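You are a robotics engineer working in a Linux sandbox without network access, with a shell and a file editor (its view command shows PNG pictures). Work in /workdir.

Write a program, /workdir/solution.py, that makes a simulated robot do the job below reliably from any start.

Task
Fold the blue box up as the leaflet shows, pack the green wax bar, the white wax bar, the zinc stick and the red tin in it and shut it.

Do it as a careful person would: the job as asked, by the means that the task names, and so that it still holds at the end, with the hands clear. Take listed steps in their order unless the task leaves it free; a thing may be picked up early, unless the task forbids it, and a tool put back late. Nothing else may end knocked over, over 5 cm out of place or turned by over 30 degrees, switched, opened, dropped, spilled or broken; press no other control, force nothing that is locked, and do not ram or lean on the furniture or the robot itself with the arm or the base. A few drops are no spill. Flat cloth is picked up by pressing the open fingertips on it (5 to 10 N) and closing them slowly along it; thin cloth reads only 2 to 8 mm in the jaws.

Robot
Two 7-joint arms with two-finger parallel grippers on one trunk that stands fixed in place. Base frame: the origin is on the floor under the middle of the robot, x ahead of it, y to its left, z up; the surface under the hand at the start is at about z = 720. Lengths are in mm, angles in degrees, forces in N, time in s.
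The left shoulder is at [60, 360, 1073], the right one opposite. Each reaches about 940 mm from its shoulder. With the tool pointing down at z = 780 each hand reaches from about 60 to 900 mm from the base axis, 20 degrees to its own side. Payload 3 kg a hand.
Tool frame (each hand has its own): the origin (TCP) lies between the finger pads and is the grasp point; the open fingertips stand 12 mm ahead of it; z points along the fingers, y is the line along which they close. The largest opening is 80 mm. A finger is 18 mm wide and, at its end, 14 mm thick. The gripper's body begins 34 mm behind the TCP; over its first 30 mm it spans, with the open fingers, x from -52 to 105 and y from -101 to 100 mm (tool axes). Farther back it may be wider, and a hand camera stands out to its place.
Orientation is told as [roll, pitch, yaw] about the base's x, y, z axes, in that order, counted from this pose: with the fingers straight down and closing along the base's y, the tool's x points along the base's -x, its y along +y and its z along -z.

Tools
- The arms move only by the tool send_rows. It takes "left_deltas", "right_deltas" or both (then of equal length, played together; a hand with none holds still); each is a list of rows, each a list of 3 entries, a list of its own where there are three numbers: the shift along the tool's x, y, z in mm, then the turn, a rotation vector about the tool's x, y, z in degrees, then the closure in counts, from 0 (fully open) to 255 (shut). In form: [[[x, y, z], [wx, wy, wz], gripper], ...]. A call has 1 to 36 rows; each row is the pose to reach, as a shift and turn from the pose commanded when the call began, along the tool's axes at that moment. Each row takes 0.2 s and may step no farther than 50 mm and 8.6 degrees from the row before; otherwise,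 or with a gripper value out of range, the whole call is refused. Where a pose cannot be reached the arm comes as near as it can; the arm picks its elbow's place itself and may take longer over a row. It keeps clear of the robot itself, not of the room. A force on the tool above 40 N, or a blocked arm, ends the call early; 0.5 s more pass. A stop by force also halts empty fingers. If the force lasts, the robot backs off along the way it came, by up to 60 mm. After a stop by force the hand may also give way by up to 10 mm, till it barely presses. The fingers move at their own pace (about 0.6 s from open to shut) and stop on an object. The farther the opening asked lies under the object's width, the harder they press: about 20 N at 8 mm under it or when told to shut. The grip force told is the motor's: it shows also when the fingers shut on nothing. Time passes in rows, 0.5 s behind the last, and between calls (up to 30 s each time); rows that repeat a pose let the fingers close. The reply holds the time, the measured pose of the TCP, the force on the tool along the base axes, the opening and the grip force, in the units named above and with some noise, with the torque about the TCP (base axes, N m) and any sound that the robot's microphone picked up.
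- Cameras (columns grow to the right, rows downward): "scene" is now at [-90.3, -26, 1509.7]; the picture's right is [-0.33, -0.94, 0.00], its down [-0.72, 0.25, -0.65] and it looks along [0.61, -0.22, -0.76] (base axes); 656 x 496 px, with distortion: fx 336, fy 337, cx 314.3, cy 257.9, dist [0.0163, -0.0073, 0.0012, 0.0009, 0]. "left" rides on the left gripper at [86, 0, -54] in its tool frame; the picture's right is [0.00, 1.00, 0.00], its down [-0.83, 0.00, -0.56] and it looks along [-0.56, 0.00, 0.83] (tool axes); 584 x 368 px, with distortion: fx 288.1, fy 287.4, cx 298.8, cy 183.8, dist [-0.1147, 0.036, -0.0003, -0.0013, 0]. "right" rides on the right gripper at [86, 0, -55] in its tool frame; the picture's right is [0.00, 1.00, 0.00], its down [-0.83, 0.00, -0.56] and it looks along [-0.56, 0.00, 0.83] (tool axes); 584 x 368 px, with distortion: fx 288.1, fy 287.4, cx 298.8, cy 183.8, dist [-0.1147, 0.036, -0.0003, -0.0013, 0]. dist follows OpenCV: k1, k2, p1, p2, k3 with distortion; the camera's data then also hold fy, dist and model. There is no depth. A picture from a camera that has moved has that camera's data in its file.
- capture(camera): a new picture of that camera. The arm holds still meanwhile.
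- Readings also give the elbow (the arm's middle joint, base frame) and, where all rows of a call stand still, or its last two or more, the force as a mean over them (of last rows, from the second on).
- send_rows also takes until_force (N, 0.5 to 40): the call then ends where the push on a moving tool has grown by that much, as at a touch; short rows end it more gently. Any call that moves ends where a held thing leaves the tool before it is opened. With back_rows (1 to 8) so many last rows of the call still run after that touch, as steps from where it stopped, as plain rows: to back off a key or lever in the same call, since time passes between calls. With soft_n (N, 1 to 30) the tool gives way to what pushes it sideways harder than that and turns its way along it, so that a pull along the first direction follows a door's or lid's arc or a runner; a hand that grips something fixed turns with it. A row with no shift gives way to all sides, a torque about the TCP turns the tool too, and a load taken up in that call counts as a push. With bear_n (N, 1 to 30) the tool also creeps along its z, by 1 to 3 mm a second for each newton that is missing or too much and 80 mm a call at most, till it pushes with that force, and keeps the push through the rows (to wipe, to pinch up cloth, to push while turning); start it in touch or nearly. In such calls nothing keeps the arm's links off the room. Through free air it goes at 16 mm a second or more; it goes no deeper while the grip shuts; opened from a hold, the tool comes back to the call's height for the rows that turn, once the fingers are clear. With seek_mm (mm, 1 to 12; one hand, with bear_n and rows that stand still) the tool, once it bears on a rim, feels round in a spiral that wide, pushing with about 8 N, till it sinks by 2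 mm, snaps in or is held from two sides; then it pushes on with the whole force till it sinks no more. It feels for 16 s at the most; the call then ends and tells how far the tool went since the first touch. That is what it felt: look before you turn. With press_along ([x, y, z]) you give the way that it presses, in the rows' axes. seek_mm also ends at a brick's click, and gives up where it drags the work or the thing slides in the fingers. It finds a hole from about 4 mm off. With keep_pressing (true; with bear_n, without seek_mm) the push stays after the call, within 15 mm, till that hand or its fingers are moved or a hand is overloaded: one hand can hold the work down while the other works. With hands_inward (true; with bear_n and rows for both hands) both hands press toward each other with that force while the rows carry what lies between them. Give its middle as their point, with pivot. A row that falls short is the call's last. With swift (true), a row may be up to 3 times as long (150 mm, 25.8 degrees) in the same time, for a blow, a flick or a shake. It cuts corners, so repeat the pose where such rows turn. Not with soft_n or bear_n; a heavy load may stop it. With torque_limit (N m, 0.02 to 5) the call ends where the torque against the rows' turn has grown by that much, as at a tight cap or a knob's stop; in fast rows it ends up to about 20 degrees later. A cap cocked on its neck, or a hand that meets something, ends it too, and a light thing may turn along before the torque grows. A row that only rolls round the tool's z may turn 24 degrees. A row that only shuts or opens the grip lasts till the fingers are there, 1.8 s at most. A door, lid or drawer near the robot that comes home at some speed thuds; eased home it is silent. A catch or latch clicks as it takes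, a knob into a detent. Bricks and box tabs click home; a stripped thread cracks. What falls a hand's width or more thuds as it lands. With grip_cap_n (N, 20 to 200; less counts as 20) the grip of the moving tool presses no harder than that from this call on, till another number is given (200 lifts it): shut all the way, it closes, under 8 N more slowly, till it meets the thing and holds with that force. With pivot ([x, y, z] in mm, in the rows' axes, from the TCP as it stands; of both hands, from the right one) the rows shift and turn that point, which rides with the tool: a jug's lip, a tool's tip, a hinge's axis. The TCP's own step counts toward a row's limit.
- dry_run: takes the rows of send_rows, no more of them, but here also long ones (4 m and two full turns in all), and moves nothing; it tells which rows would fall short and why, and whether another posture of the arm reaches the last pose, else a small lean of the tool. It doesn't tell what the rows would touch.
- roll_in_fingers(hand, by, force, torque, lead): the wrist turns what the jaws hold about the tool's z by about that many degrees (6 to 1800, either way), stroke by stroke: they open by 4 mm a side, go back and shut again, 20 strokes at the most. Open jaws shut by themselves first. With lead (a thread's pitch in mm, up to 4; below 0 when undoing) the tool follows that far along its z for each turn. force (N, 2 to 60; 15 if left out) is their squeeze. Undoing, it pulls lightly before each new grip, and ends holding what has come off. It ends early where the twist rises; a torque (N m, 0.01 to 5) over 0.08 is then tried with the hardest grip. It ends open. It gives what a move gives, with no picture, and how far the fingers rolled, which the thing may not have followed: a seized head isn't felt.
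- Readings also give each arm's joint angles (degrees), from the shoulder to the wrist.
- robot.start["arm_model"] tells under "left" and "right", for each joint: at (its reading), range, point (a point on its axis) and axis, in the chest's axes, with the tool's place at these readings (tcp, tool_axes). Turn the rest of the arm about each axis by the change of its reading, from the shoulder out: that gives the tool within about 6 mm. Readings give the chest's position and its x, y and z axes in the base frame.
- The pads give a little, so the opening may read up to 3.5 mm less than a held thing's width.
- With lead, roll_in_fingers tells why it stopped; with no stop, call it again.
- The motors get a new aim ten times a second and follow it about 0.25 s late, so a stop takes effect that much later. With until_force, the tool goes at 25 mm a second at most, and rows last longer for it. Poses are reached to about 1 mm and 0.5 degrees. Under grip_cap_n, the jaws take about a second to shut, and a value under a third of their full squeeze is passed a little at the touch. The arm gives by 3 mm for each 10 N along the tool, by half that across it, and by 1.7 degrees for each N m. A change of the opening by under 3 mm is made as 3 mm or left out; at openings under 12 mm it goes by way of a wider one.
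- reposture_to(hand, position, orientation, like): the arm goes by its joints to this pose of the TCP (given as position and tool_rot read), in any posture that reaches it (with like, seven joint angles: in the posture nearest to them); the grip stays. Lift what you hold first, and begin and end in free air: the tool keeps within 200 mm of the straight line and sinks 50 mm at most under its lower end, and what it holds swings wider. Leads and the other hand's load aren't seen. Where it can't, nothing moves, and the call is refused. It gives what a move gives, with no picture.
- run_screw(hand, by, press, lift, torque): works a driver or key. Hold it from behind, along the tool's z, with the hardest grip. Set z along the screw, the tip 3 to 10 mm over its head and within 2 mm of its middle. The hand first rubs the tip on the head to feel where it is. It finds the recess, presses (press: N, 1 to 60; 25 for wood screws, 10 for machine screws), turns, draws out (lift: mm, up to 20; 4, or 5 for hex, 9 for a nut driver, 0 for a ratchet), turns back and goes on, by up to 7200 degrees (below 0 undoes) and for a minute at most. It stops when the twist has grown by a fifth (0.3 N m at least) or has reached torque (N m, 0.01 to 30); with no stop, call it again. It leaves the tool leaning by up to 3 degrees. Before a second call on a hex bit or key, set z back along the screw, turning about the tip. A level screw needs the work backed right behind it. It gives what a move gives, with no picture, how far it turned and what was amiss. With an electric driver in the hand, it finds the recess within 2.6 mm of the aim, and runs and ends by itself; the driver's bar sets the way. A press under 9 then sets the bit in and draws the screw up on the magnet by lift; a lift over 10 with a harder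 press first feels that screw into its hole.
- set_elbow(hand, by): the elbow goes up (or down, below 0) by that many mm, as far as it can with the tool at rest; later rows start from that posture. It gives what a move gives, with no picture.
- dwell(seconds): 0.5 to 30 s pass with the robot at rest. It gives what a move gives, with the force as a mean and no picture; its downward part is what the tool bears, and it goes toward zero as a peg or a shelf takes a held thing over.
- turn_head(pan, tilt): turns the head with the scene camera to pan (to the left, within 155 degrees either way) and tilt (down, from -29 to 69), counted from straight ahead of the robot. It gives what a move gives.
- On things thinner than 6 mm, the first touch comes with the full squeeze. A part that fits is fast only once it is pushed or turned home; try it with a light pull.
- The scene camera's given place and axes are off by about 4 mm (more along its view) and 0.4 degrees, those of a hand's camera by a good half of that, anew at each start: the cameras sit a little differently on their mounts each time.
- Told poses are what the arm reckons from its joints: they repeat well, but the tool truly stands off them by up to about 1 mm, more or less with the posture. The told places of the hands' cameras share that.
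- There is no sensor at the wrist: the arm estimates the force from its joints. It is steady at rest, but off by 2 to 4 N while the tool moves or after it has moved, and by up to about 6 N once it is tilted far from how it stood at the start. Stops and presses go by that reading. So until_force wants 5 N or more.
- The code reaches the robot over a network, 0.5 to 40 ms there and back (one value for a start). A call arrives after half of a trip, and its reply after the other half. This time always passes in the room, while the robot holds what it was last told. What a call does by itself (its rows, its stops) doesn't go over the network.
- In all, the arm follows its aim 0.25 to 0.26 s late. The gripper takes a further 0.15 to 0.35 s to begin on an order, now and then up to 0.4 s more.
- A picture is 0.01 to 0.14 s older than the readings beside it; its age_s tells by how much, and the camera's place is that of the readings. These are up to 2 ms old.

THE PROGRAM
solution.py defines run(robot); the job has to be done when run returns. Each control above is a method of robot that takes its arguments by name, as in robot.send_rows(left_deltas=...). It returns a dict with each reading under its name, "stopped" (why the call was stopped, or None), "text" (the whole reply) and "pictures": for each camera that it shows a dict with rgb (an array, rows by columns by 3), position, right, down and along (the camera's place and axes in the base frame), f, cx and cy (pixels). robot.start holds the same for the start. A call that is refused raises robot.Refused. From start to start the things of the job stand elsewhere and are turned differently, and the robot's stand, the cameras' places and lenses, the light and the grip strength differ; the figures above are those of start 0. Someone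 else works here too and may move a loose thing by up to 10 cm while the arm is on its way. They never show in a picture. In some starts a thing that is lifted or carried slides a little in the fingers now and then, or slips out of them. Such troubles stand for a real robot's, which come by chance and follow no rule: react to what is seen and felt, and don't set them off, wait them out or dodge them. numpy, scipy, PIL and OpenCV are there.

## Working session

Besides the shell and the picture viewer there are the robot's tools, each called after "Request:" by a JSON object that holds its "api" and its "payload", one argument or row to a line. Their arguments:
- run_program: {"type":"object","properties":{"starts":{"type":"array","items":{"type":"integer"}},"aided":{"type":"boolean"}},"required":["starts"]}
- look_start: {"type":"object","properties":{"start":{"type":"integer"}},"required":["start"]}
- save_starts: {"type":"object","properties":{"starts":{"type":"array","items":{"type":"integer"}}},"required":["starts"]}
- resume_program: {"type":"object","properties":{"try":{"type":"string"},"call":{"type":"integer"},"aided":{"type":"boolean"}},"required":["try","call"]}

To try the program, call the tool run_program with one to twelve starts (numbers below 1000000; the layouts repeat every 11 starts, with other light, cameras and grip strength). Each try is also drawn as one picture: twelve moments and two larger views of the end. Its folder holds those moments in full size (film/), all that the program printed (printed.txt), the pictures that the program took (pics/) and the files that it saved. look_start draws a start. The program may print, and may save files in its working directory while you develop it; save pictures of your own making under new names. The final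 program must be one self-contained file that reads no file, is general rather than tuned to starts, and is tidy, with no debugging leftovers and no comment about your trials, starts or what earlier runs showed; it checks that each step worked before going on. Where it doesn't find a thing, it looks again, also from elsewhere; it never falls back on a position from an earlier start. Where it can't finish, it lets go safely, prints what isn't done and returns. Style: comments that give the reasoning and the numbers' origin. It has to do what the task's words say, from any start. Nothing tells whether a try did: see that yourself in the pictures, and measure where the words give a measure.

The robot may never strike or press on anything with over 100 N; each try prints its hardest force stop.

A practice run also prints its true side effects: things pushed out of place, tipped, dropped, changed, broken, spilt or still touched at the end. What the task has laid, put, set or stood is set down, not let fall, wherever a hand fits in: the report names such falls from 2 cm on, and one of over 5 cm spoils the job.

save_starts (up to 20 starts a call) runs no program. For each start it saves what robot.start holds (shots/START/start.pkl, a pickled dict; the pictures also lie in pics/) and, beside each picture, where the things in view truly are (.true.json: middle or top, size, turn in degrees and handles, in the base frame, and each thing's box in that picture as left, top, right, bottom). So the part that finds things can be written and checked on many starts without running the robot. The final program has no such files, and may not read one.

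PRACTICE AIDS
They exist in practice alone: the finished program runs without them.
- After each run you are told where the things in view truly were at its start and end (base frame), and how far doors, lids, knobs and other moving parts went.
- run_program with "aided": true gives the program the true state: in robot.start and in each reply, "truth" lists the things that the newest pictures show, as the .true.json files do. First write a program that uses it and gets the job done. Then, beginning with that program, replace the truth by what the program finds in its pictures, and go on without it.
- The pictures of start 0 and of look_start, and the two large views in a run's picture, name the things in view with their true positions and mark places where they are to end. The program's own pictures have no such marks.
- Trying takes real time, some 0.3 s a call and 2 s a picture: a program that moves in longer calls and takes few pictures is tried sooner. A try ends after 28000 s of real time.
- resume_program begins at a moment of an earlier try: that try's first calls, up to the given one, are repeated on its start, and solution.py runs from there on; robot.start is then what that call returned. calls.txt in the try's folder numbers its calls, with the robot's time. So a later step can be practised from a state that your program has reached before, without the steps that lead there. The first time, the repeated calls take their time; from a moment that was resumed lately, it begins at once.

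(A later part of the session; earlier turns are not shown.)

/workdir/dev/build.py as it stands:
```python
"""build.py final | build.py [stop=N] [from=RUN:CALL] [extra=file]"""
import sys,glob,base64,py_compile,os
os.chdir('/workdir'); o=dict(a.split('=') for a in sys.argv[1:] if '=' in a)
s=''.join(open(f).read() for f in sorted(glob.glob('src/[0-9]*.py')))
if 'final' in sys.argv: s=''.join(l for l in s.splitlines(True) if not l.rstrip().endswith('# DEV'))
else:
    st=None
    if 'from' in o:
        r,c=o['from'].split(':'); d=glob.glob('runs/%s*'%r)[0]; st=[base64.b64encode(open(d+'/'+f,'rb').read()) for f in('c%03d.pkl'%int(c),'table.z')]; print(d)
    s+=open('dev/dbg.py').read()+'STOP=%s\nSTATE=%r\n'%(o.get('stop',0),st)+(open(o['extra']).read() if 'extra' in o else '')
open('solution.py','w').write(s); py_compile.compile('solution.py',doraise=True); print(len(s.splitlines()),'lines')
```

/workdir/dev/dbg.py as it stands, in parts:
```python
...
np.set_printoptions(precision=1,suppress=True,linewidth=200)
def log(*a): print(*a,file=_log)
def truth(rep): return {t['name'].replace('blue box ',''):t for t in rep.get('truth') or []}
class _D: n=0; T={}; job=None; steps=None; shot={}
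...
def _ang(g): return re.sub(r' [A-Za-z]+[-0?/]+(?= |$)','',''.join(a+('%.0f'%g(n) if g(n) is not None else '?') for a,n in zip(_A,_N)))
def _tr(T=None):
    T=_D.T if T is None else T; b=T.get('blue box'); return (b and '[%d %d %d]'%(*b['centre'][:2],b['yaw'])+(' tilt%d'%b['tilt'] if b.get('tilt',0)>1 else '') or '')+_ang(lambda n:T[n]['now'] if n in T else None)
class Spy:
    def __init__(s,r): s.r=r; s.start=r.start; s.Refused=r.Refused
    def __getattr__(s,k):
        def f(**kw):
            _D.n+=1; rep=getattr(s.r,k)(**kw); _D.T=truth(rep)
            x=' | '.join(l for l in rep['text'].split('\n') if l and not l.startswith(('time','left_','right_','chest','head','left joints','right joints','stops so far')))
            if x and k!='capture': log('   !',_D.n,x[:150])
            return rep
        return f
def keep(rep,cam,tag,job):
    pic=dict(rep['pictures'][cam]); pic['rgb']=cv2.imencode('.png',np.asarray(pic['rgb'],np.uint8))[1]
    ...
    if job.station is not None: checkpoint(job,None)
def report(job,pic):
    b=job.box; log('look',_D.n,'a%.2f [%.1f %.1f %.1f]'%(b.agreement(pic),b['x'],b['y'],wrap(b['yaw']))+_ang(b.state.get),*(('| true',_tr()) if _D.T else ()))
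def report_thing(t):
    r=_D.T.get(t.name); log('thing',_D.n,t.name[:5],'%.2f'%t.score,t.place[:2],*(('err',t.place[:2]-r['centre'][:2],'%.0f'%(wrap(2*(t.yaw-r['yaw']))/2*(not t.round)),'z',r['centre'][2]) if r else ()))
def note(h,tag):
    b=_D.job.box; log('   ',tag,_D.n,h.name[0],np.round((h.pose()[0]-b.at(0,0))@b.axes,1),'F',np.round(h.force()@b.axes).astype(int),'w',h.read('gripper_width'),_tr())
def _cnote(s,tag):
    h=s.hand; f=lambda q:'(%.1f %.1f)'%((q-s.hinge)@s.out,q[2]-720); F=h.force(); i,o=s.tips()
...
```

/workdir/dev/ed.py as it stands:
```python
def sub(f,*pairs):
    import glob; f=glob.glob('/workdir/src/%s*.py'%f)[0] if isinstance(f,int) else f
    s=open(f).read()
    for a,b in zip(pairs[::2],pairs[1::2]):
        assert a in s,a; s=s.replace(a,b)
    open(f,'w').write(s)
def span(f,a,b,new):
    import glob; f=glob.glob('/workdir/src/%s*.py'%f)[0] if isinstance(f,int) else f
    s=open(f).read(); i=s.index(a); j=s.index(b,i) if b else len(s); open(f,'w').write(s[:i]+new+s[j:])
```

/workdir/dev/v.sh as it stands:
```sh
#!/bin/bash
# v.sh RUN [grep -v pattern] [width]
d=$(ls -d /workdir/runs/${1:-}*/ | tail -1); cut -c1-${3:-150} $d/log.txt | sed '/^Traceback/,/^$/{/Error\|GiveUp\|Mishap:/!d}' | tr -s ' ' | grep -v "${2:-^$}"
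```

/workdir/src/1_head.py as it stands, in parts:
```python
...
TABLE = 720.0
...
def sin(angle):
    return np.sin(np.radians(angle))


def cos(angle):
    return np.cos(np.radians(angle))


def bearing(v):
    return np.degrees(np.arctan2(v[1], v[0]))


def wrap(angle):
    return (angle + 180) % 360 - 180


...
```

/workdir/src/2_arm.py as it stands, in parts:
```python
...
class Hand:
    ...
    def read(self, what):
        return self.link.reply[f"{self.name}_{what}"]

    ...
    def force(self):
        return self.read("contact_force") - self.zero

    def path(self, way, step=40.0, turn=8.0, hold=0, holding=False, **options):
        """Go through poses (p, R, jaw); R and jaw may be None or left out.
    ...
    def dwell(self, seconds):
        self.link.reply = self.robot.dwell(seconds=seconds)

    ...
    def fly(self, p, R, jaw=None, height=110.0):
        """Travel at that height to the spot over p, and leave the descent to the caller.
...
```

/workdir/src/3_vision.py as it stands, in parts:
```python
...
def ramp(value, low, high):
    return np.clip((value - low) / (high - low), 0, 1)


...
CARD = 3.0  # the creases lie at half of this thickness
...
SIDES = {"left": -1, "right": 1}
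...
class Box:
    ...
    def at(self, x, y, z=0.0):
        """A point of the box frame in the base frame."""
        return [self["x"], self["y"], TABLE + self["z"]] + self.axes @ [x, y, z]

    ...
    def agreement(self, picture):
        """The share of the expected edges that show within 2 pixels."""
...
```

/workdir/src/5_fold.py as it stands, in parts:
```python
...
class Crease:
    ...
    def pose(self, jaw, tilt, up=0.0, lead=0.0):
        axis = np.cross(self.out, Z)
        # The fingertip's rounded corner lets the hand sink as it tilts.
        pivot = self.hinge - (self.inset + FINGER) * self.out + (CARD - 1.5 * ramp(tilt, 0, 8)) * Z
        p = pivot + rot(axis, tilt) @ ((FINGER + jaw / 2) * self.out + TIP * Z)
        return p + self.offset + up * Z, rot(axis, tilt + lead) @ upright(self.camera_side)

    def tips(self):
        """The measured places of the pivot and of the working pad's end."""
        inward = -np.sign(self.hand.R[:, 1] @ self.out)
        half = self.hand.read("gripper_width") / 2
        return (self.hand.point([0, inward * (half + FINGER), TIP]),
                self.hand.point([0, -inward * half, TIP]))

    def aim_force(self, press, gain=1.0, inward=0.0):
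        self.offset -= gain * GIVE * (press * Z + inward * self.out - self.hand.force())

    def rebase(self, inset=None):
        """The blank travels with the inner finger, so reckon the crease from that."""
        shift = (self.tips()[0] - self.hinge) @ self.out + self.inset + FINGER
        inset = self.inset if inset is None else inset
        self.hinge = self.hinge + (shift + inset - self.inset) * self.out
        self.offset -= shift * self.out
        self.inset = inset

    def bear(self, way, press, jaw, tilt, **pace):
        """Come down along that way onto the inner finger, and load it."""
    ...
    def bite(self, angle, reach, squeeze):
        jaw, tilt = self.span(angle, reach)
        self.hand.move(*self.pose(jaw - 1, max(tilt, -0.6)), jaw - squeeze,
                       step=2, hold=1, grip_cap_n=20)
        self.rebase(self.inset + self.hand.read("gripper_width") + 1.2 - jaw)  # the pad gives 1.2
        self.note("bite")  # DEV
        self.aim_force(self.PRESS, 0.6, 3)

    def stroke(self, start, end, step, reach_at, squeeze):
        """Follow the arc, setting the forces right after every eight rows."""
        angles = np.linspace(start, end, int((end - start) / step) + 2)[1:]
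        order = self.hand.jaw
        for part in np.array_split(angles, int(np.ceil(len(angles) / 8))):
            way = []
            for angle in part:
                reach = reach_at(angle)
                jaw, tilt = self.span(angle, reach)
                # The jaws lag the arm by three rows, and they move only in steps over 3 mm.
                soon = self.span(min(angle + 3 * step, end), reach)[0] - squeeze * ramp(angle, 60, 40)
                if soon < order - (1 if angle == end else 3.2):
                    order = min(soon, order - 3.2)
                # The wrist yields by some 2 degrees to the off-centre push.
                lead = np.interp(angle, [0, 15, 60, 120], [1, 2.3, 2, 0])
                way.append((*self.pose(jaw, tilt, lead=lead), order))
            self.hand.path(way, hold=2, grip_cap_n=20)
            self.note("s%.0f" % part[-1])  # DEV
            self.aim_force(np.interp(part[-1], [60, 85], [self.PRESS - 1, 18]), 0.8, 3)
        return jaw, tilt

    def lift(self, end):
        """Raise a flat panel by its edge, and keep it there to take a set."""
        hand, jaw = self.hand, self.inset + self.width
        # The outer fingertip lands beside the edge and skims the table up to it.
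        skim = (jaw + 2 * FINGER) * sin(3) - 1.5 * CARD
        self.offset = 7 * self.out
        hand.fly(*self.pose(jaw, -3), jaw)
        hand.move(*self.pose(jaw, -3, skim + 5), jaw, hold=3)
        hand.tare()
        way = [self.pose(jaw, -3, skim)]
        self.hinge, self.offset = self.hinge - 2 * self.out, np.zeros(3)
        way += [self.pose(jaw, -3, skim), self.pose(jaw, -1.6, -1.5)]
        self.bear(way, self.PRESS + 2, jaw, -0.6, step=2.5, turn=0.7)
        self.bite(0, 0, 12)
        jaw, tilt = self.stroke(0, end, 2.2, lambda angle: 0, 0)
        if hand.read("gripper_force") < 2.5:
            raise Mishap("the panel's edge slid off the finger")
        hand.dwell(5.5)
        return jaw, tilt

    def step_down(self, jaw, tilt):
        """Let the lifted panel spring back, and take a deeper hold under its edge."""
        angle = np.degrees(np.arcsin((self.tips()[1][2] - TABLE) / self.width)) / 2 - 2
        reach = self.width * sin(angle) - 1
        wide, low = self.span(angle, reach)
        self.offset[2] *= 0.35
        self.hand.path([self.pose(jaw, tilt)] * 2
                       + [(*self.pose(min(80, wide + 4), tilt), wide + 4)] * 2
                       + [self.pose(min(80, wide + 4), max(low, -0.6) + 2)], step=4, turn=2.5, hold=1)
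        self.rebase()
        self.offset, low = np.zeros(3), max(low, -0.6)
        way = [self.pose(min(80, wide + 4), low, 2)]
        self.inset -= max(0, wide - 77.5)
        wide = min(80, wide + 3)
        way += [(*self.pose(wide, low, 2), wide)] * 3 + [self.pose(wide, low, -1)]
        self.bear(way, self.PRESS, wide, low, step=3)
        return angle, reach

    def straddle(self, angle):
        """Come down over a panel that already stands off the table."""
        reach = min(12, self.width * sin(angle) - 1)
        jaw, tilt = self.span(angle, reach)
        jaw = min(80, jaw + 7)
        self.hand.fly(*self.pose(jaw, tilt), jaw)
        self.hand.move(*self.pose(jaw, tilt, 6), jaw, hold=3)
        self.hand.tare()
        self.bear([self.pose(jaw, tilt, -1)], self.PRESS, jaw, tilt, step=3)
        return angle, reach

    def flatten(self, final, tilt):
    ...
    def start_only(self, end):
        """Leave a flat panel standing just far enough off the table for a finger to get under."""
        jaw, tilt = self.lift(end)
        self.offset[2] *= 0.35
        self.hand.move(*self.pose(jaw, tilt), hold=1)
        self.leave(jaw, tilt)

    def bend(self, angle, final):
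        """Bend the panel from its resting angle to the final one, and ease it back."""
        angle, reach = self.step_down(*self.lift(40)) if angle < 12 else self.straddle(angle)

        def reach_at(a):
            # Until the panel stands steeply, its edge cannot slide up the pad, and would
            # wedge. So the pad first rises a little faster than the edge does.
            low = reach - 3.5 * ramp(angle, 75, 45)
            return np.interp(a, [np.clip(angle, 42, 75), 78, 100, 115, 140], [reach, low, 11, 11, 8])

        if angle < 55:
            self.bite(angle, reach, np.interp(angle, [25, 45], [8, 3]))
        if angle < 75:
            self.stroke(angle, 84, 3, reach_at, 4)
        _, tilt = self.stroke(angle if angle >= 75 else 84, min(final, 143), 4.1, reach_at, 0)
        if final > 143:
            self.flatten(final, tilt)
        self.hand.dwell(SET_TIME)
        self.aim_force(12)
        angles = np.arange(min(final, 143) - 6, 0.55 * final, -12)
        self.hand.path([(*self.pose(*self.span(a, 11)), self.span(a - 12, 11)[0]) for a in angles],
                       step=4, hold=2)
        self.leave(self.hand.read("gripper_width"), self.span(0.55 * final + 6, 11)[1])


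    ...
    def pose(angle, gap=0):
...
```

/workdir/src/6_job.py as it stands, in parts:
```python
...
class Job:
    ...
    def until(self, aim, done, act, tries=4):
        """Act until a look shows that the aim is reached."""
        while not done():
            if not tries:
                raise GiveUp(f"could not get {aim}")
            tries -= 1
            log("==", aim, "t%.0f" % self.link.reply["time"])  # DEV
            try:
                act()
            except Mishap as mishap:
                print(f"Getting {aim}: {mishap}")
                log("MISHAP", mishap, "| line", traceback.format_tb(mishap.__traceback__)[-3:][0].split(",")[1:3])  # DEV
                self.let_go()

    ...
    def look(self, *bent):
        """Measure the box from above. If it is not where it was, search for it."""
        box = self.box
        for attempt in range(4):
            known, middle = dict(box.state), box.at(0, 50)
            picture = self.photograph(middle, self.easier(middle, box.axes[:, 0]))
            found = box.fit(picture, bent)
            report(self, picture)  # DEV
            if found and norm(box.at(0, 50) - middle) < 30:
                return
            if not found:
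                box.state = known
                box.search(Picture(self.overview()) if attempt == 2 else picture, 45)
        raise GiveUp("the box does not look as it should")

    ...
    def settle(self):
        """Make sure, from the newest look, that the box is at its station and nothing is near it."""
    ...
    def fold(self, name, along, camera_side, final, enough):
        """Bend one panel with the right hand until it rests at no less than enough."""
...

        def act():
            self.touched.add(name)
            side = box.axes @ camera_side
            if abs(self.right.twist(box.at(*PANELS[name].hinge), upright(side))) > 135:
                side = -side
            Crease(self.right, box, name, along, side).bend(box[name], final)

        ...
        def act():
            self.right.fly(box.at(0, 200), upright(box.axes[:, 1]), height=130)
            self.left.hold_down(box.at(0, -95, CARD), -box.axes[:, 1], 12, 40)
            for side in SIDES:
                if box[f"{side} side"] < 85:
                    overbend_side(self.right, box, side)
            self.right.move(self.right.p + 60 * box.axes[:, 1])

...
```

```bash
cd /workdir && cat > /tmp/e.py <<'E'
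exec(open('dev/ed.py').read())
sub(5,'''                soon = self.span(min(angle + 3 * step, end), reach)[0] - squeeze * ramp(angle, 60, 40)
                if soon < order - (1 if angle == end else 3.2):''','''                ahead = min(angle + 3 * step, end)
                soon = self.span(ahead, reach)[0] - squeeze * ramp(angle, 60, 40)
                if soon < order - (1 if ahead == end else 3.2):''',
'self.stroke(0, end, 2.2, lambda angle: 0, 0)','self.stroke(0, end, 2.2, lambda angle: 0, 7)',
'''        angle = np.degrees(np.arcsin((self.tips()[1][2] - TABLE) / self.width)) / 2 - 2
''','''        angle = 0.6 * np.degrees(np.arcsin((self.tips()[1][2] + 1 - TABLE) / self.width)) - 4.5
''',
'''    def aim_force(self''','''    def feel(self):
        """The panel's angle and the reach, from where the pad is measured to be."""
        pivot, pad = ((tip - self.hinge - CARD / 2 * Z) @ np.transpose([self.out, Z])
                      for tip in self.tips())
        tilt = bearing(pad - pivot)
        depth = pad @ [cos(tilt), sin(tilt)] + 0.7  # the pad's give
        slant = np.degrees(np.arccos(min(depth / self.width, 0.95)))
        reach = self.width * sin(slant) - pad @ [-sin(tilt), cos(tilt)]
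        return tilt + slant + np.degrees(CARD / 2 / self.width), np.clip(reach, 6, 13)

    def aim_force(self''')
span(5,'''        angle, reach = self.step_down(*self.lift(40))''','''        if angle < 75:
''','''        angle, reach = self.step_down(*self.lift(40)) if angle < 12 else self.straddle(angle)
        if angle < 55:
            self.bite(angle, reach, np.interp(angle, [25, 45], [8, 3]))
        if angle < 36:
            self.stroke(angle, 42, 3, lambda a: reach, 4)
            angle, reach = self.feel()

        def reach_at(a):
            # Until the panel stands steeply, its edge cannot slide up the pad, and would
            # wedge. So the pad first rises a little faster than the edge does.
            low = reach * (1 - 0.25 * ramp(angle, 75, 50))
            return np.interp(a, [np.clip(angle, 42, 75), 78, 100, 115, 140], [reach, low, 11, 11, 8])

        log("   feel %.0f %.1f" % (angle, reach))  # DEV
''')
span('dev/dbg.py','def _tr(','class Spy','''def _tr(T=None):
    if T is None:
        T=_D.T; b=T.get('blue box'); s=''
        if b:
            p=np.array([*b['centre'][:2],b['yaw'],b.get('tilt',0)])
            if abs(p-_D.shot.get('p',0)).max()>1.5: _D.shot['p']=p; s='[%d %d %d]'%tuple(p[:3])+(' tilt%d'%p[3] if p[3]>1 else '')
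        for n,a in zip(_N,_S):
            if n in T and abs(T[n]['now']-_D.shot.get(n,0))>2: _D.shot[n]=T[n]['now']; s+=' %s%.0f'%(a,T[n]['now'])
        return s
    b=T.get('blue box'); return (b and '[%d %d %d]'%(*b['centre'][:2],b['yaw'])+(' tilt%d'%b['tilt'] if b.get('tilt',0)>1 else '') or '')+_ang(lambda n:T[n]['now'] if n in T else None)
_S='Sl Sr FEl FEr F T I BEl BEr B L Wl Wr fl'.split()
''')
span('dev/dbg.py','def report(','def report_thing','''def report(job,pic):
    b=job.box; T=_D.T; t=T.get('blue box'); s=''
    for n,a in zip(_N,_S):
        if abs(b[n]-_D.shot.get('e'+n,0))>3: _D.shot['e'+n]=b[n]; s+=' %s%.0f'%(a,b[n])
    e=t and np.array([b['x']-t['centre'][0],b['y']-t['centre'][1],wrap(b['yaw']-t['yaw'])])
    log('look',_D.n,'a%.2f'%b.agreement(pic)+(' [%.0f %.0f %.0f]'%(b['x'],b['y'],wrap(b['yaw'])) if not t else ' ERR%s'%e if abs(e).max()>2 else '')+s,'|',_tr())
''')
sub('dev/dbg.py',"if x and k!='capture': log('   !',_D.n,x[:150])","""x=re.sub(r'stopped in |; the commanded pose[^|]*| hand| on the tool| by as much as was asked','',x)
            if x and k!='capture': log('   !',_D.n,x[:150])""",
"_D.n+=1; rep=","_D.n+=1; pickle.dump((_D.n,k,kw),_calls); _calls.flush(); rep=","def log(*a)","_calls=open('calls.pkl','wb')\ndef log(*a)",
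"""    r=_D.T.get(t.name); log('thing',_D.n,t.name[:5],'%.2f'%t.score,t.place[:2],*(('err',t.place[:2]-r['centre'][:2],'%.0f'%(wrap(2*(t.yaw-r['yaw']))/2*(not t.round)),'z',r['centre'][2]) if r else ()))""",
"""    r=_D.T.get(t.name); b=_D.job.box; e=r and np.array([*(t.place[:2]-r['centre'][:2]),wrap(t.yaw-r['yaw'])*(not t.round)])
    log(t.name[:5],_D.n,'%.2f'%t.score,'(%.0f %.0f)'%tuple(((t.place-b.at(0,0))@b.axes)[:2]),*(('ERR',e) if r and abs(e).max()>2.2 else ()))
def where(m): return ' < '.join(f.name for f in traceback.extract_tb(m.__traceback__)[::-1] if f.name not in('until','path','move','act','<lambda>'))""",
"np.round((h.pose()[0]-b.at(0,0))@b.axes,1),'F',np.round(h.force()@b.axes).astype(int),'w',h.read('gripper_width'),_tr())","'%.0f %.0f %.0f F %.0f %.0f %.0f w%.0f'%(*((h.pose()[0]-b.at(0,0))@b.axes),*(h.force()@b.axes),h.read('gripper_width')),_tr())")
sub(6,'''log("MISHAP", mishap, "| line", traceback.format_tb(mishap.__traceback__)[-3:][0].split(",")[1:3])''','''log("MISHAP", str(mishap)[:70], "|", where(mishap))''',
'''        box = self.box
        self.settle()
        for side in SIDES:
            self.fold(f"{side} lid wing"''','''        box = self.box
        for side in SIDES:
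            self.fold(f"{side} lid wing"''',
'''        def act():
            self.touched.add(name)
''','''        def act():
            if not name.endswith("side"):
                self.settle()
            self.touched.add(name)
''')
E
python3 /tmp/e.py; python3 dev/build.py from=072:383
```

```text
runs/072_start7
1757 lines
```

Request:
{"api": "resume_program", "payload": {
  "try": "072_start7",
  "call": 383,
  "aided": true
}}

```text
start 7: the program ran to its end; ended at 982 s after 113 calls; force stops 0; side effects: none; picture: runs/073_start7/film.png
truly, at the start (base frame, mm): blue box middle [628.0, -283.0, 721.0], turned -91.0 degrees; green wax bar middle [508.0, -56.0, 732.0], turned -62.0 degrees; blue box inside top [629.0, -283.0, 723.0], turned -91.0 degrees; white wax bar middle [599.0, 6.0, 732.0], turned 4.0 degrees; zinc stick middle [561.0, -484.0, 733.0], turned 80.0 degrees; red tin middle [762.0, -463.0, 731.0], turned 30.0 degrees; blue box left side middle [630.0, -172.0, 721.0], turned to 0.0 degrees (shut 90.0, open 0.0); blue box left front ear middle [540.0, -171.0, 721.0], turned to 0.0 degrees (shut 90.0, open 0.0); blue box left back ear middle [718.0, -174.0, 721.0], turned to 0.0 degrees (shut 90.0, open 0.0); blue box right front ear middle [536.0, -393.0, 721.0], turned to 0.0 degrees (shut 90.0, open 0.0); blue box inner wall middle [494.0, -281.0, 721.0], turned to 0.0 degrees (shut 90.0, open 0.0); blue box left lid wing middle [804.0, -185.0, 721.0], turned to 0.0 degrees (shut 90.0, open 0.0); blue box wall top middle [516.0, -281.0, 721.0], turned to -0.0 degrees (shut 90.0, open 0.0); blue box front wall middle [539.0, -282.0, 721.0], turned to -0.0 degrees (shut 90.0, open 0.0); blue box right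 side middle [626.0, -394.0, 721.0], turned to 0.0 degrees (shut 90.0, open 0.0); blue box back wall middle [716.0, -285.0, 721.0], turned to -0.0 degrees (shut 90.0, open 0.0)
truly, at the end (base frame, mm): blue box middle [543.0, -197.0, 722.0], turned -166.0 degrees; green wax bar middle [546.0, 111.0, 732.0], turned -52.0 degrees; blue box inside top [544.0, -199.0, 723.0], turned -166.0 degrees; white wax bar middle [636.0, 21.0, 732.0], turned 3.0 degrees; zinc stick middle [420.0, 93.0, 733.0], turned 177.0 degrees; red tin middle [430.0, -23.0, 731.0], turned 81.0 degrees; blue box left back ear middle [626.0, -241.0, 740.0], turned to 98.6 degrees (shut 90.0, open 0.0); blue box left side middle [632.0, -175.0, 741.0], turned to 91.0 degrees (shut 90.0, open 0.0); blue box inner wall middle [521.0, -109.0, 769.0], turned to 26.3 degrees (shut 90.0, open 0.0); blue box left front ear middle [592.0, -116.0, 741.0], turned to 87.2 degrees (shut 90.0, open 0.0); blue box right back ear middle [491.0, -275.0, 741.0], turned to 98.6 degrees (shut 90.0, open 0.0); blue box back wall middle [565.0, -283.0, 722.0], turned to -0.0 degrees (shut 90.0, open 0.0); blue box wall top middle [519.0, -100.0, 749.0], turned to 53.3 degrees (shut 90.0, open 0.0); blue box right side middle [454.0, -220.0, 741.0], turned to 88.3 degrees (shut 90.0, open 0.0); blue box left lid wing middle [669.0, -345.0, 736.0], turned to 94.8 degrees (shut 90.0, open 0.0); blue box front wall middle [522.0, -115.0, 734.0], turned to 38.0 degrees (shut 90.0, open 0.0)
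truly, parts that move: blue box left side turns from 90 (shut) to 0 (open) degrees: 0 at the start, 0 to 92.2 on the way, 91 at the end; blue box left front ear turns from 90 (shut) to 0 (open) degrees: 0 at the start, -21.8 to 150.4 on the way, 87.2 at the end; blue box left back ear turns from 90 (shut) to 0 (open) degrees: 0 at the start, -22.3 to 166.5 on the way, 98.6 at the end; blue box right front ear turns from 90 (shut) to 0 (open) degrees: 0 at the start, -13.4 to 153.8 on the way, 87.6 at the end; blue box inner wall turns from 90 (shut) to 0 (open) degrees: 0 at the start, -0.1 to 52.9 on the way, 26.3 at the end; blue box left lid wing turns from 90 (shut) to 0 (open) degrees: 0 at the start, 0 to 158.9 on the way, 94.8 at the end; blue box wall top turns from 90 (shut) to 0 (open) degrees: -0 at the start, -0.8 to 96.9 on the way, 53.3 at the end; blue box front wall turns from 90 (shut) to 0 (open) degrees: -0 at the start, -0 to 91.7 on the way, 38 at the end
Getting the left lid wing folded: the panel's edge slid off the finger
Stopped: the box does not look as it should. Not done: fold the wings, the flap and the back wall; pack the four things; shut the lid.
```

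```bash
cd /workdir && dev/v.sh 073
```

```text
##### fold the wings, the flap and the back wall call 383 t754
look 385 a0.50 ERR[-3.5 12.5 -0.5] Sl93 Sr88 FEl88 FEr89 F80 T85 I96 BEl96 BEr95 Wl44 | [553 -234 -165] Sl91 Sr88 FEl87 FEr88 F38 T53 I26 BEl99 BEr99
look 387 a0.78 F85 Wl-4 | 
== the left lid wing folded t756
== the box to where both arms reach it t756
look 399 a0.80 | [550 -198 -166]
 bear 406 (-58.0 2.5) (31.6 -0.1) w75.6/75 g2 F -2 0 27 
 bite 407 (-56.5 2.4) (29.8 -0.0) w72.4/63 g18 F 3 1 25 
 s15 408 (-56.5 1.0) (28.7 8.8) w71.6/63 g19 F 5 -1 29 Wl17
 s27 409 (-56.0 0.9) (26.4 15.1) w69.6/63 g19 F 3 2 27 Wl28
 s40 410 (-55.8 0.3) (19.0 19.1) w63.2/63 g0 F 0 1 23 Wl14
MISHAP the panel's edge slid off the finger | lift < bend
look 416 a0.80 Wl8 | [546 -199 -167]
look 418 a0.86 | 
== the left lid wing folded t818
 bear 424 (-58.0 2.4) (31.4 -0.0) w75.4/75 g2 F -1 0 26 
 bite 425 (-52.7 2.4) (29.8 1.1) w68.6/63 g17 F 5 2 24 Wl17
 s15 426 (-52.9 1.3) (27.1 9.4) w66.4/63 g9 F 8 1 27 Wl34
 s27 427 (-52.7 0.6) (24.3 14.5) w64.2/63 g1 F 6 -1 24 Wl45
 s40 428 (-52.7 0.1) (19.2 19.1) w60.4/60 g4 F -1 -0 27 Wl59
 bear 434 (-52.7 2.7) (31.4 0.6) w70.2/71 g1 F -1 -0 26 [541 -200 -167] Wl32
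 bite 435 (-48.4 2.4) (28.4 1.2) w62.8/60 g11 F -1 1 26 
 s42 436 (-48.1 0.8) (21.8 11.9) w56.8/57 g0 F 2 -2 24 Wl60
 feel 51 12.9
 s69 437 (-48.3 0.3) (11.4 18.5) w48.4/49 g0 F 4 0 23 Wl83
 s84 438 (-48.0 0.3) (6.1 21.7) w44.2/46 g0 F 7 2 22 Wl94
 s115 439 (-47.5 0.7) (-10.5 16.9) w26.4/27 g0 F 2 -1 20 Wl134
 s143 440 (-47.5 0.8) (-17.0 13.5) w19.0/20 g0 F 7 0 19 Wl152
 flat 442 (-48.4 1.0) (-17.0 10.0) w18.6/20 g0 F 4 -1 19 Wl159
look 450 a0.77 Wl98 | Wl95
look 452 a0.78 F81 Wr-5 | 
== the right lid wing folded t894
 bear 459 (-58.0 3.0) (30.7 -1.5) w74.8/75 g0 F 2 1 27 
 bite 460 (-57.9 3.0) (29.7 -1.5) w73.8/63 g20 F 3 1 28 
 s15 461 (-57.9 1.8) (29.0 6.7) w73.0/63 g17 F 1 1 30 Wr16
 s27 462 (-57.3 1.0) (27.0 13.4) w71.2/63 g19 F 2 -1 29 Wr30
 s40 463 (-56.5 0.7) (23.0 19.5) w67.6/63 g14 F 3 -0 27 Wr44
 bear 469 (-57.9 2.8) (34.0 -1.2) w78.0/76 g0 F 2 -0 24 [545 -197 -166] Wr22
 bite 470 (-53.9 3.0) (28.2 -0.7) w68.2/65 g10 F -1 -2 25 [543 -197 -166]
 s42 471 (-53.4 1.0) (23.1 10.4) w63.0/62 g2 F 6 2 30 Wr37
 feel 47 12.7
 s67 472 (-53.2 0.8) (15.8 18.6) w57.2/55 g7 F 7 -1 30 Wr58
 s84 473 (-53.4 0.9) (9.1 22.3) w52.0/51 g2 F 3 1 21 Wr74
 s115 474 (-51.2 1.5) (-8.3 18.3) w32.0/32 g1 F -0 -0 19 Wr112
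 s143 475 (-51.1 1.1) (-15.9 14.9) w23.8/24 g0 F 5 -1 22 Wr137
 flat 478 (-53.9 1.8) (-17.3 10.4) w23.6/24 g0 F 5 1 19 Wr147
look 486 a0.78 Wr90 | 
look 488 a0.64 ERR[-1.9 8.3 0.1] F70 fl41 | 
look 490 a0.66 ERR[-1.9 8.2 0.1] fl33 | 
look 492 a0.66 ERR[-2. 8.2 0.1] | 
look 496 a0.65 ERR[-1.5 8.2 0.1] fl30 | 
 raise GiveUp("the box does not look as it should")
<run_path>.GiveUp: the box does not look as it should
```

```bash
cd /workdir && cat > /tmp/e.py <<'E'
exec(open('dev/ed.py').read())
span(5,'    def feel(self):','    def aim_force(self','')
sub(5,'''        hand.dwell(5.5)
        return jaw, tilt
''','''        return jaw, tilt
''','"""Raise a flat panel by its edge, and keep it there to take a set."""','"""Raise a flat panel by its edge."""',
'''        jaw, tilt = self.lift(end)
''','''        jaw, tilt = self.lift(end)
        self.hand.dwell(5.5)
''')
span(5,'    def step_down(self','        self.hand.fly(*self.pose(jaw, tilt), jaw)','''    def deepest(self, angle):
        """The reach that the table allows under a panel at that angle; more than 12 is no use."""
        return min(12, self.width * sin(angle) - 1)

    def step_down(self, lifted, jaw, tilt):
        """Let the lifted panel take a set and spring back, and take a deeper hold under its edge."""
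        self.hand.dwell(5)
        angle = 0.6 * lifted - 3.5
        wide, low = self.span(angle, self.deepest(angle))
        ajar, low = min(80, wide + 4), max(low, -0.6)
        self.offset[2] *= 0.35
        self.hand.path([self.pose(jaw, tilt)] * 2 + [(*self.pose(ajar, tilt), ajar)] * 2
                       + [self.pose(ajar, low + 2)], step=4, turn=2.5, hold=1)
        self.rebase()
        self.offset = np.zeros(3)
        way = [self.pose(ajar, low, 2)]
        self.inset += 77.5 - wide
        way += [(*self.pose(80, low, 2), 80)] * 3 + [self.pose(80, low, -1)]
        self.bear(way, self.PRESS + 2, 80, low, step=3)
        return angle

    def straddle(self, angle):
        """Come down over a panel that already stands off the table."""
        jaw, tilt = self.span(angle, self.deepest(angle))
        jaw = min(80, jaw + 7)
''')
sub(5,'''self.PRESS, jaw, tilt, step=3)
        return angle, reach
''','''self.PRESS, jaw, tilt, step=3)
''')
span(5,'''        angle, reach = self.step_down(*self.lift(40))''','''        if angle < 75:
''','''        if angle < 12:  # by its bare edge, a panel stays on the pad only up to some 30 degrees
            angle = self.step_down(27, *self.lift(27))
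        else:
            self.straddle(angle)
        if angle < 21:
            self.bite(angle, self.deepest(angle), 12)
            angle = self.step_down(54, *self.stroke(angle, 54, 2.7, lambda _: self.deepest(angle), 7))
        reach = self.deepest(angle)

        def reach_at(a):
            # Until the panel stands steeply, its edge cannot slide up the pad, and would
            # wedge. So the pad first rises a little faster than the edge does.
            low = reach - 2.5 * ramp(angle, 75, 45)
            return np.interp(a, [np.clip(angle, 42, 75), 78, 100, 115, 140], [reach, low, 11, 11, 8])

        if angle < 55:
            self.bite(angle, reach, np.interp(angle, [25, 45], [8, 3]))
''')
E
python3 /tmp/e.py; python3 dev/build.py
```

```text
1751 lines
```

Request:
{"api": "run_program", "payload": {
  "starts": [7,2],
  "aided": true
}}

```text
start 7: the program ran to its end; ended at 1921 s after 999 calls; force stops 12, the hardest at 68 N; side effects: none; picture: runs/074_start7/film.png
truly, at the start (base frame, mm): blue box middle [628.0, -283.0, 721.0], turned -91.0 degrees; green wax bar middle [508.0, -56.0, 732.0], turned -62.0 degrees; blue box inside top [629.0, -283.0, 723.0], turned -91.0 degrees; white wax bar middle [599.0, 6.0, 732.0], turned 4.0 degrees; zinc stick middle [561.0, -484.0, 733.0], turned 80.0 degrees; red tin middle [762.0, -463.0, 731.0], turned 30.0 degrees; blue box left side middle [630.0, -172.0, 721.0], turned to 0.0 degrees (shut 90.0, open 0.0); blue box left front ear middle [540.0, -171.0, 721.0], turned to 0.0 degrees (shut 90.0, open 0.0); blue box left back ear middle [718.0, -174.0, 721.0], turned to 0.0 degrees (shut 90.0, open 0.0); blue box right front ear middle [536.0, -393.0, 721.0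], turned to 0.0 degrees (shut 90.0, open 0.0); blue box inner wall middle [494.0, -281.0, 721.0], turned to 0.0 degrees (shut 90.0, open 0.0); blue box left lid wing middle [804.0, -185.0, 721.0], turned to 0.0 degrees (shut 90.0, open 0.0); blue box wall top middle [516.0, -281.0, 721.0], turned to -0.0 degrees (shut 90.0, open 0.0); blue box front wall middle [539.0, -282.0, 721.0], turned to -0.0 degrees (shut 90.0, open 0.0); blue box right side middle [626.0, -394.0, 721.0], turned to 0.0 degrees (shut 90.0, open 0.0); blue box back wall middle [716.0, -285.0, 721.0], turned to -0.0 degrees (shut 90.0, open 0.0)
truly, at the end (base frame, mm): blue box middle [574.0, -269.0, 721.0], turned -169.0 degrees; green wax bar middle [626.0, -244.0, 735.0], turned -78.0 degrees; blue box inside top [574.0, -270.0, 723.0], turned -169.0 degrees; white wax bar middle [517.0, -264.0, 735.0], turned -80.0 degrees; zinc stick middle [581.0, -310.0, 736.0], turned -170.0 degrees; red tin middle [572.0, -253.0, 734.0], turned 54.0 degrees; blue box left back ear middle [655.0, -318.0, 741.0], turned to 93.1 degrees (shut 90.0, open 0.0); blue box left lid wing middle [692.0, -418.0, 757.0], turned to 92.6 degrees (shut 90.0, open 0.0); blue box left side middle [664.0, -250.0, 741.0], turned to 88.9 degrees (shut 90.0, open 0.0); blue box back wall middle [591.0, -355.0, 728.0], turned to 18.6 degrees (shut 90.0, open 0.0); blue box lid middle [607.0, -435.0, 742.0], turned to -11.5 degrees (shut 90.0, open 0.0); blue box right back ear middle [518.0, -345.0, 741.0], turned to 93.8 degrees (shut 90.0, open 0.0); blue box inner wall middle [558.0, -190.0, 762.0], turned to 59.5 degrees (shut 90.0, open 0.0); blue box right lid wing middle [522.0, -453.0, 757.0], turned to 89.7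 degrees (shut 90.0, open 0.0); blue box left front ear middle [627.0, -190.0, 741.0], turned to 88.1 degrees (shut 90.0, open 0.0); blue box lid flap middle [622.0, -510.0, 757.0], turned to 22.5 degrees (shut 90.0, open 0.0)
truly, parts that move: blue box left side turns from 90 (shut) to 0 (open) degrees: 0 at the start, 0 to 149.8 on the way, 88.9 at the end; blue box left front ear turns from 90 (shut) to 0 (open) degrees: 0 at the start, -34 to 149.7 on the way, 88.1 at the end; blue box left back ear turns from 90 (shut) to 0 (open) degrees: 0 at the start, -34.6 to 157.9 on the way, 93.1 at the end; blue box right front ear turns from 90 (shut) to 0 (open) degrees: 0 at the start, -39.3 to 153.6 on the way, 89.8 at the end; blue box inner wall turns from 90 (shut) to 0 (open) degrees: 0 at the start, -0.1 to 107.6 on the way, 59.5 at the end; blue box left lid wing turns from 90 (shut) to 0 (open) degrees: 0 at the start, 0 to 155.6 on the way, 92.6 at the end; blue box wall top turns from 90 (shut) to 0 (open) degrees: -0 at the start, -0 to 98.2 on the way, 55.5 at the end; blue box front wall turns from 90 (shut) to 0 (open) degrees: -0 at the start, -0 to 91.6 on the way, 41.2 at the end
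Getting the left side folded: stopped in row 4 (right hand): the force on the tool passed its limit at 40 N (the readings are from after the stop); the commanded pose is now the measured one
Getting the left side folded: stopped in row 4 (right hand): the force on the tool passed its limit at 40 N (the readings are from after the stop); the commanded pose is now the measured one
Getting the left side folded: stopped in row 8 (right hand): the force on the tool passed its limit at 42 N (the readings are from after the stop); the commanded pose is now the measured one
Getting the left side folded: stopped in row 3 (right hand): the force on the tool passed its limit at 40 N (the readings are from after the stop); the commanded pose is now the measured one
Getting the left side folded: stopped in row 8 (right hand): the force on the tool passed its limit at 40 N (the readings are from after the stop); the commanded pose is now the measured one
Getting the back ears folded in: the left hand found no hold on the box
Getting the right lid wing folded: stopped in row 3 (right hand): the force on the tool passed its limit at 40 N (the readings are from after the stop); the commanded pose is now the measured one
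Getting the right lid wing folded: stopped in row 2 (right hand): the force on the tool passed its limit at 40 N (the readings are from after the stop); the commanded pose is now the measured one
Getting the right lid wing folded: stopped in row 2 (right hand): the force on the tool passed its limit at 52 N (the readings are from after the stop); the commanded pose is now the measured one
Getting the right lid wing folded: stopped in row 2 (right hand): the force on the tool passed its limit at 43 N (the readings are from after the stop); the commanded pose is now the measured one
Getting the lid shut: stopped in row 2 (right hand): the force on the tool passed its limit at 68 N (the readings are from after the stop); the commanded pose is now the measured one
Getting the lid shut: stopped in row 2 (right hand): the force on the tool passed its limit at 40 N (the readings are from after the stop); the commanded pose is now the measured one
Getting the lid shut: stopped in row 2 (right hand): the force on the tool passed its limit at 45 N (the readings are from after the stop); the commanded pose is now the measured one
Stopped: the box does not look as it should. Not done: shut the lid.

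start 2: the program ran to its end; ended at 1017 s after 554 calls; force stops 6, the hardest at 47 N; side effects: none; picture: runs/074_start2/film.png
truly, at the start (base frame, mm): blue box middle [616.0, -222.0, 721.0], turned -62.0 degrees; green wax bar middle [422.0, -23.0, 732.0], turned 138.0 degrees; blue box inside top [617.0, -222.0, 723.0], turned -62.0 degrees; white wax bar middle [563.0, -27.0, 732.0], turned 36.0 degrees; zinc stick middle [600.0, -482.0, 733.0], turned -62.0 degrees; red tin middle [665.0, -444.0, 731.0], turned 94.0 degrees; blue box right front ear middle [588.0, -363.0, 721.0], turned to 0.0 degrees (shut 90.0, open 0.0); blue box inner wall middle [497.0, -285.0, 721.0], turned to 0.0 degrees (shut 90.0, open 0.0); blue box wall top middle [517.0, -275.0, 721.0], turned to -0.0 degrees (shut 90.0, open 0.0); blue box front wall middle [537.0, -264.0, 721.0], turned to -0.0 degrees (shut 90.0, open 0.0); blue box left side middle [564.0, -124.0, 721.0], turned to 0.0 degrees (shut 90.0, open 0.0); blue box right side middle [668.0, -321.0, 721.0], turned to 0.0 degrees (shut 90.0, open 0.0); blue box left back ear middle [641.0, -83.0, 721.0], turned to 0.0 degrees (shut 90.0, open 0.0); blue box left front ear middle [484.0, -167.0, 721.0], turned to 0.0 degrees (shut 90.0, open 0.0); blue box left lid wing middle [722.0, -51.0, 721.0], turned to 0.0 degrees (shut 90.0, open 0.0); blue box back wall middle [694.0, -181.0, 721.0], turned to -0.0 degrees (shut 90.0, open 0.0)
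truly, at the end (base frame, mm): blue box middle [546.0, -231.0, 722.0], turned -169.0 degrees; green wax bar middle [411.0, -7.0, 732.0], turned 170.0 degrees; blue box inside top [547.0, -233.0, 723.0], turned -169.0 degrees; white wax bar middle [582.0, 29.0, 732.0], turned 39.0 degrees; zinc stick middle [430.0, 101.0, 733.0], turned 2.0 degrees; red tin middle [692.0, 19.0, 731.0], turned 136.0 degrees; blue box inner wall middle [533.0, -160.0, 763.0], turned to 61.3 degrees (shut 90.0, open 0.0); blue box left side middle [636.0, -214.0, 741.0], turned to 89.2 degrees (shut 90.0, open 0.0); blue box left back ear middle [659.0, -299.0, 741.0], turned to -16.0 degrees (shut 90.0, open 0.0); blue box wall top middle [529.0, -141.0, 756.0], turned to 53.2 degrees (shut 90.0, open 0.0); blue box left front ear middle [600.0, -153.0, 741.0], turned to 88.1 degrees (shut 90.0, open 0.0); blue box back wall middle [563.0, -319.0, 722.0], turned to -0.0 degrees (shut 90.0, open 0.0); blue box front wall middle [531.0, -151.0, 737.0], turned to 52.0 degrees (shut 90.0, open 0.0); blue box right side middle [456.0, -248.0, 741.0], turned to 89.5 degrees (shut 90.0, open 0.0); blue box right front ear middle [468.0, -179.0, 741.0], turned to 89.9 degrees (shut 90.0, open 0.0); blue box right back ear middle [466.0, -335.0, 741.0], turned to -17.5 degrees (shut 90.0, open 0.0)
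truly, parts that move: blue box right front ear turns from 90 (shut) to 0 (open) degrees: 0 at the start, -37.5 to 152.4 on the way, 89.9 at the end; blue box inner wall turns from 90 (shut) to 0 (open) degrees: 0 at the start, 0 to 110.2 on the way, 61.3 at the end; blue box wall top turns from 90 (shut) to 0 (open) degrees: -0 at the start, -0.3 to 97.8 on the way, 53.2 at the end; blue box front wall turns from 90 (shut) to 0 (open) degrees: -0 at the start, -0.1 to 91.7 on the way, 52 at the end; blue box left side turns from 90 (shut) to 0 (open) degrees: 0 at the start, 0 to 150.1 on the way, 89.2 at the end; blue box right side turns from 90 (shut) to 0 (open) degrees: 0 at the start, 0 to 150.5 on the way, 89.5 at the end; blue box left back ear turns from 90 (shut) to 0 (open) degrees: 0 at the start, -35.9 to 0.1 on the way, -16 at the end; blue box left front ear turns from 90 (shut) to 0 (open) degrees: 0 at the start, -35.3 to 149 on the way, 88.1 at the end
Getting the left side folded: stopped in row 2 (right hand): the force on the tool passed its limit at 47 N (the readings are from after the stop); the commanded pose is now the measured one
Getting the left side folded: stopped in row 3 (right hand): the force on the tool passed its limit at 41 N (the readings are from after the stop); the commanded pose is now the measured one
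Getting the left side folded: stopped in row 2 (right hand): the force on the tool passed its limit at 40 N (the readings are from after the stop); the commanded pose is now the measured one
Getting the front wall rolled over and locked: the inner wall jams on its way down
Getting the front wall rolled over and locked: stopped in row 2 (left hand): the force on the tool passed its limit at 40 N (the readings are from after the stop); the commanded pose is now the measured one
Getting the front wall rolled over and locked: the inner wall jams on its way down
Getting the front wall rolled over and locked: stopped in row 5 (right hand): the force on the tool passed its limit at 40 N (the readings are from after the stop); the commanded pose is now the measured one
Getting the front wall rolled over and locked: stopped in row 2 (left hand): the force on the tool passed its limit at 40 N (the readings are from after the stop); the commanded pose is now the measured one
Getting the front wall rolled over and locked: the inner wall jams on its way down
Stopped: could not get the front wall rolled over and locked. Not done: roll the front wall over; fold the back ears in; fold the wings, the flap and the back wall; pack the four things; shut the lid.
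```

```bash
cd /workdir; ls runs | tail -3
```

```text
073_start7
074_start2
074_start7
```

```bash
cd /workdir && dev/v.sh 074_start7 '^green\|^white\|^zinc\|^red\|^grip\|^set\|out of the way' | sed -n '1,/front ears in/p'
```

```text
##### find the box and the things call 0 t0
station [ 550. -200. 194.] bias [-0.2 2.2 0.2] head error [-4.7 0.4 0. ]
##### raise the sides call 8 t18
 ! 51 row 9 (right): the force changed
look 75 a0.92 | [628 -283 -91]
== the right side folded t142
 bear 82 (-50.0 2.7) (39.0 0.3) w75.0/75 g1 F -0 -0 28 [628 -281 -91]
 bite 83 (-46.9 2.5) (37.8 0.1) w70.8/63 g18 F 4 1 30 
 s15 84 (-46.8 1.5) (36.8 9.7) w70.0/63 g19 F 8 -0 26 Sr14
 s27 85 (-46.9 0.6) (34.3 16.9) w68.8/63 g18 F 6 1 27 Sr26
 bear 91 (-53.2 2.5) (40.8 0.1) w80.0/80 g0 F -1 1 28 [626 -279 -91] Sr10
 bite 92 (-49.9 2.9) (37.1 0.2) w73.0/66 g15 F 2 0 28 
 s33 93 (-49.2 0.9) (33.9 13.5) w70.0/66 g14 F 6 1 27 Sr31
 s54 94 (-49.0 0.5) (26.1 24.4) w64.8/62 g6 F 6 -2 26 Sr52
 bear 99 (-55.7 2.1) (38.1 5.1) w79.8/80 g0 F 1 3 27 [624 -276 -92] Sr27
 bite 100 (-53.2 2.0) (34.5 4.9) w73.8/70 g14 F 1 3 28 
 s49 101 (-52.4 0.5) (27.3 17.7) w67.6/67 g4 F 3 2 25 Sr52
 s67 102 (-51.1 0.1) (19.6 25.0) w61.0/60 g0 F 4 0 26 Sr28
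 s84 103 (-50.6 0.0) (10.4 29.1) w53.6/56 g0 F 7 2 25 [623 -278 -92]
 s103 104 (-47.7 1.0) (-4.1 21.7) w34.2/36 g0 F 1 -0 18 [622 -280 -91]
 s122 105 (-49.4 0.8) (-5.5 18.0) w33.2/32 g0 F 9 1 22 
look 113 a0.88 Sr29 | [623 -273 -92]
look 116 a0.77 | 
== the right side folded t234
 bear 121 (-50.0 1.9) (41.5 5.7) w77.6/79 g0 F 1 2 26 
 bite 122 (-48.4 2.0) (34.3 6.3) w68.8/65 g15 F 5 1 26 
 s50 123 (-48.1 0.6) (26.7 18.8) w63.0/61 g7 F 3 1 25 Sr53
 s67 124 (-48.1 0.3) (18.5 25.5) w57.2/58 g0 F 5 1 24 Sr69
 s84 125 (-47.9 0.3) (8.7 29.4) w49.6/51 g0 F 5 -1 24 Sr86
 s103 126 (-46.1 1.5) (-5.0 21.2) w31.6/31 g0 F 3 -3 16 Sr112
 s122 127 (-46.3 1.1) (-8.1 16.6) w27.2/28 g0 F 6 1 23 Sr121
look 135 a0.95 Sr72 | [622 -271 -92] Sr71
== the box to where both arms reach it t273
look 147 a0.95 | [550 -198 -166]
look 149 a0.95 | 
== the left side folded t300
 bear 155 (-50.0 2.4) (39.2 -0.2) w75.2/75 g2 F -3 -0 27 [548 -199 -166]
 bite 156 (-48.3 2.7) (37.8 0.5) w72.2/63 g18 F 1 -1 27 
 s15 157 (-48.2 1.3) (36.5 10.4) w71.2/63 g18 F 5 -1 27 Sl15
 s27 158 (-47.9 0.7) (33.9 18.1) w69.6/63 g17 F 4 1 27 Sl27
 ! 160 row 4 (right): the force passed its limit at 40 N (the readings are from after the stop)
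MISHAP stopped in row 4 (right hand): the force on the tool passed its limit | step_down < bend
look 166 a0.92 Sl7 | [544 -200 -165] Sl11
look 168 a0.89 | 
== the left side folded t338
 bear 175 (-50.0 2.4) (38.8 -0.0) w74.8/75 g0 F 0 1 27 [542 -201 -165]
 bite 176 (-44.9 2.6) (37.8 1.2) w68.8/63 g18 F 7 0 25 
 s15 177 (-45.2 1.0) (35.0 10.9) w66.8/63 g12 F 6 0 25 Sl29
 s27 178 (-45.0 0.8) (31.1 18.4) w64.2/60 g13 F 4 -1 26 Sl42
 bear 183 (-53.2 2.8) (40.8 0.2) w80.0/80 g0 F -2 1 26 [532 -204 -165] Sl21
 bite 184 (-46.5 2.9) (37.1 0.3) w69.6/66 g15 F -6 -1 27 
 s33 185 (-46.0 0.6) (30.9 14.5) w64.2/62 g6 F 6 -0 25 Sl46
 s54 186 (-47.6 -0.1) (22.3 24.4) w60.0/59 g0 F 3 1 26 Sl30
 bear 191 (-55.6 1.8) (38.3 5.6) w80.0/80 g0 F -2 1 27 [528 -205 -165]
 bite 192 (-54.2 2.2) (34.5 5.6) w74.8/70 g15 F -2 2 27 
 s49 193 (-53.8 0.4) (26.0 18.3) w67.8/67 g5 F 0 -0 26 Sl55
 s67 194 (-53.8 0.0) (17.4 26.2) w61.8/63 g0 F 7 -0 24 Sl72
 s84 195 (-53.5 0.3) (8.5 30.2) w54.8/56 g0 F 6 -0 24 Sl87
 ! 196 row 4 (right): the force passed its limit at 40 N (the readings are from after the stop)
MISHAP stopped in row 4 (right hand): the force on the tool passed its limit | stroke < bend
look 202 a0.31 ERR[26.7 5.6 0.1] Sl98 Sr75 | [502 -216 -163] Sl49
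look 204 a0.99 Sl51 Sr71 | 
look 206 a1.00 | 
== the left side folded t418
 bear 212 (-50.0 0.5) (35.6 17.3) w73.2/74 g0 F -1 0 26 
 bite 213 (-49.0 0.7) (27.9 15.9) w64.4/64 g2 F -1 0 26 Sl52
 ! 214 row 8 (right): the force passed its limit at 42 N (the readings are from after the stop)
MISHAP stopped in row 8 (right hand): the force on the tool passed its limit | stroke < bend
look 220 a0.98 | [489 -223 -161] Sl48
look 222 a0.99 | 
== the left side folded t442
 bear 228 (-50.0 0.9) (36.1 16.1) w73.4/74 g0 F -0 2 25 
 bite 229 (-48.4 0.9) (28.7 15.2) w64.4/64 g2 F -1 2 25 Sl54
 ! 230 row 3 (right): the force passed its limit at 40 N (the readings are from after the stop)
MISHAP stopped in row 3 (right hand): the force on the tool passed its limit | stroke < bend
look 236 a0.99 | [484 -224 -160] Sl49
look 238 a1.00 | 
== the left side folded t465
 bear 243 (-50.0 0.8) (36.0 17.4) w73.6/74 g0 F -1 2 24 
 bite 244 (-48.6 0.6) (27.9 16.1) w64.0/64 g2 F 1 2 23 Sl55
 ! 245 row 8 (right): the force passed its limit at 40 N (the readings are from after the stop)
MISHAP stopped in row 8 (right hand): the force on the tool passed its limit | stroke < bend
look 251 a0.98 | [472 -229 -159] Sl49
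look 253 a0.99 | 
== the left side folded t487
 bear 258 (-50.0 0.9) (36.0 17.3) w73.6/74 g0 F -1 2 24 
 bite 259 (-49.0 0.7) (27.9 16.2) w64.4/64 g2 F -3 -1 24 Sl55
 s67 260 (-48.6 0.6) (16.7 25.8) w56.0/56 g0 F -3 -3 24 Sl77
 s84 261 (-48.4 0.6) (9.2 30.3) w50.8/52 g0 F 6 0 23 Sl88
 s103 262 (-46.1 1.2) (-5.6 21.3) w31.2/32 g0 F 0 -2 19 [474 -229 -159] Sl116
 s122 263 (-47.1 1.6) (-8.6 17.8) w27.8/29 g0 F 5 0 19 Sl126
look 271 a0.98 Sl75 | [470 -230 -159] Sl74
== the box to where both arms reach it t523
look 315 a1.00 | [551 -197 -166]
look 318 a1.00 | 
== the sides upright t611
 overbend 0.2 335 r -79 36 28 F -3 1 13 w0 Sl150 FEl-34 BEl-35
 overbend -0.9 346 r 78 35 28 F 7 2 8 w0 Sl89 Sr151 FEl-15 FEr-39 BEr-40
look 356 a0.96 Sl90 Sr90 FEl-16 FEr-25 BEl-16 BEr-20 | Sr90 BEl-16 BEr-18
##### fold the front ears in call 356 t690
```

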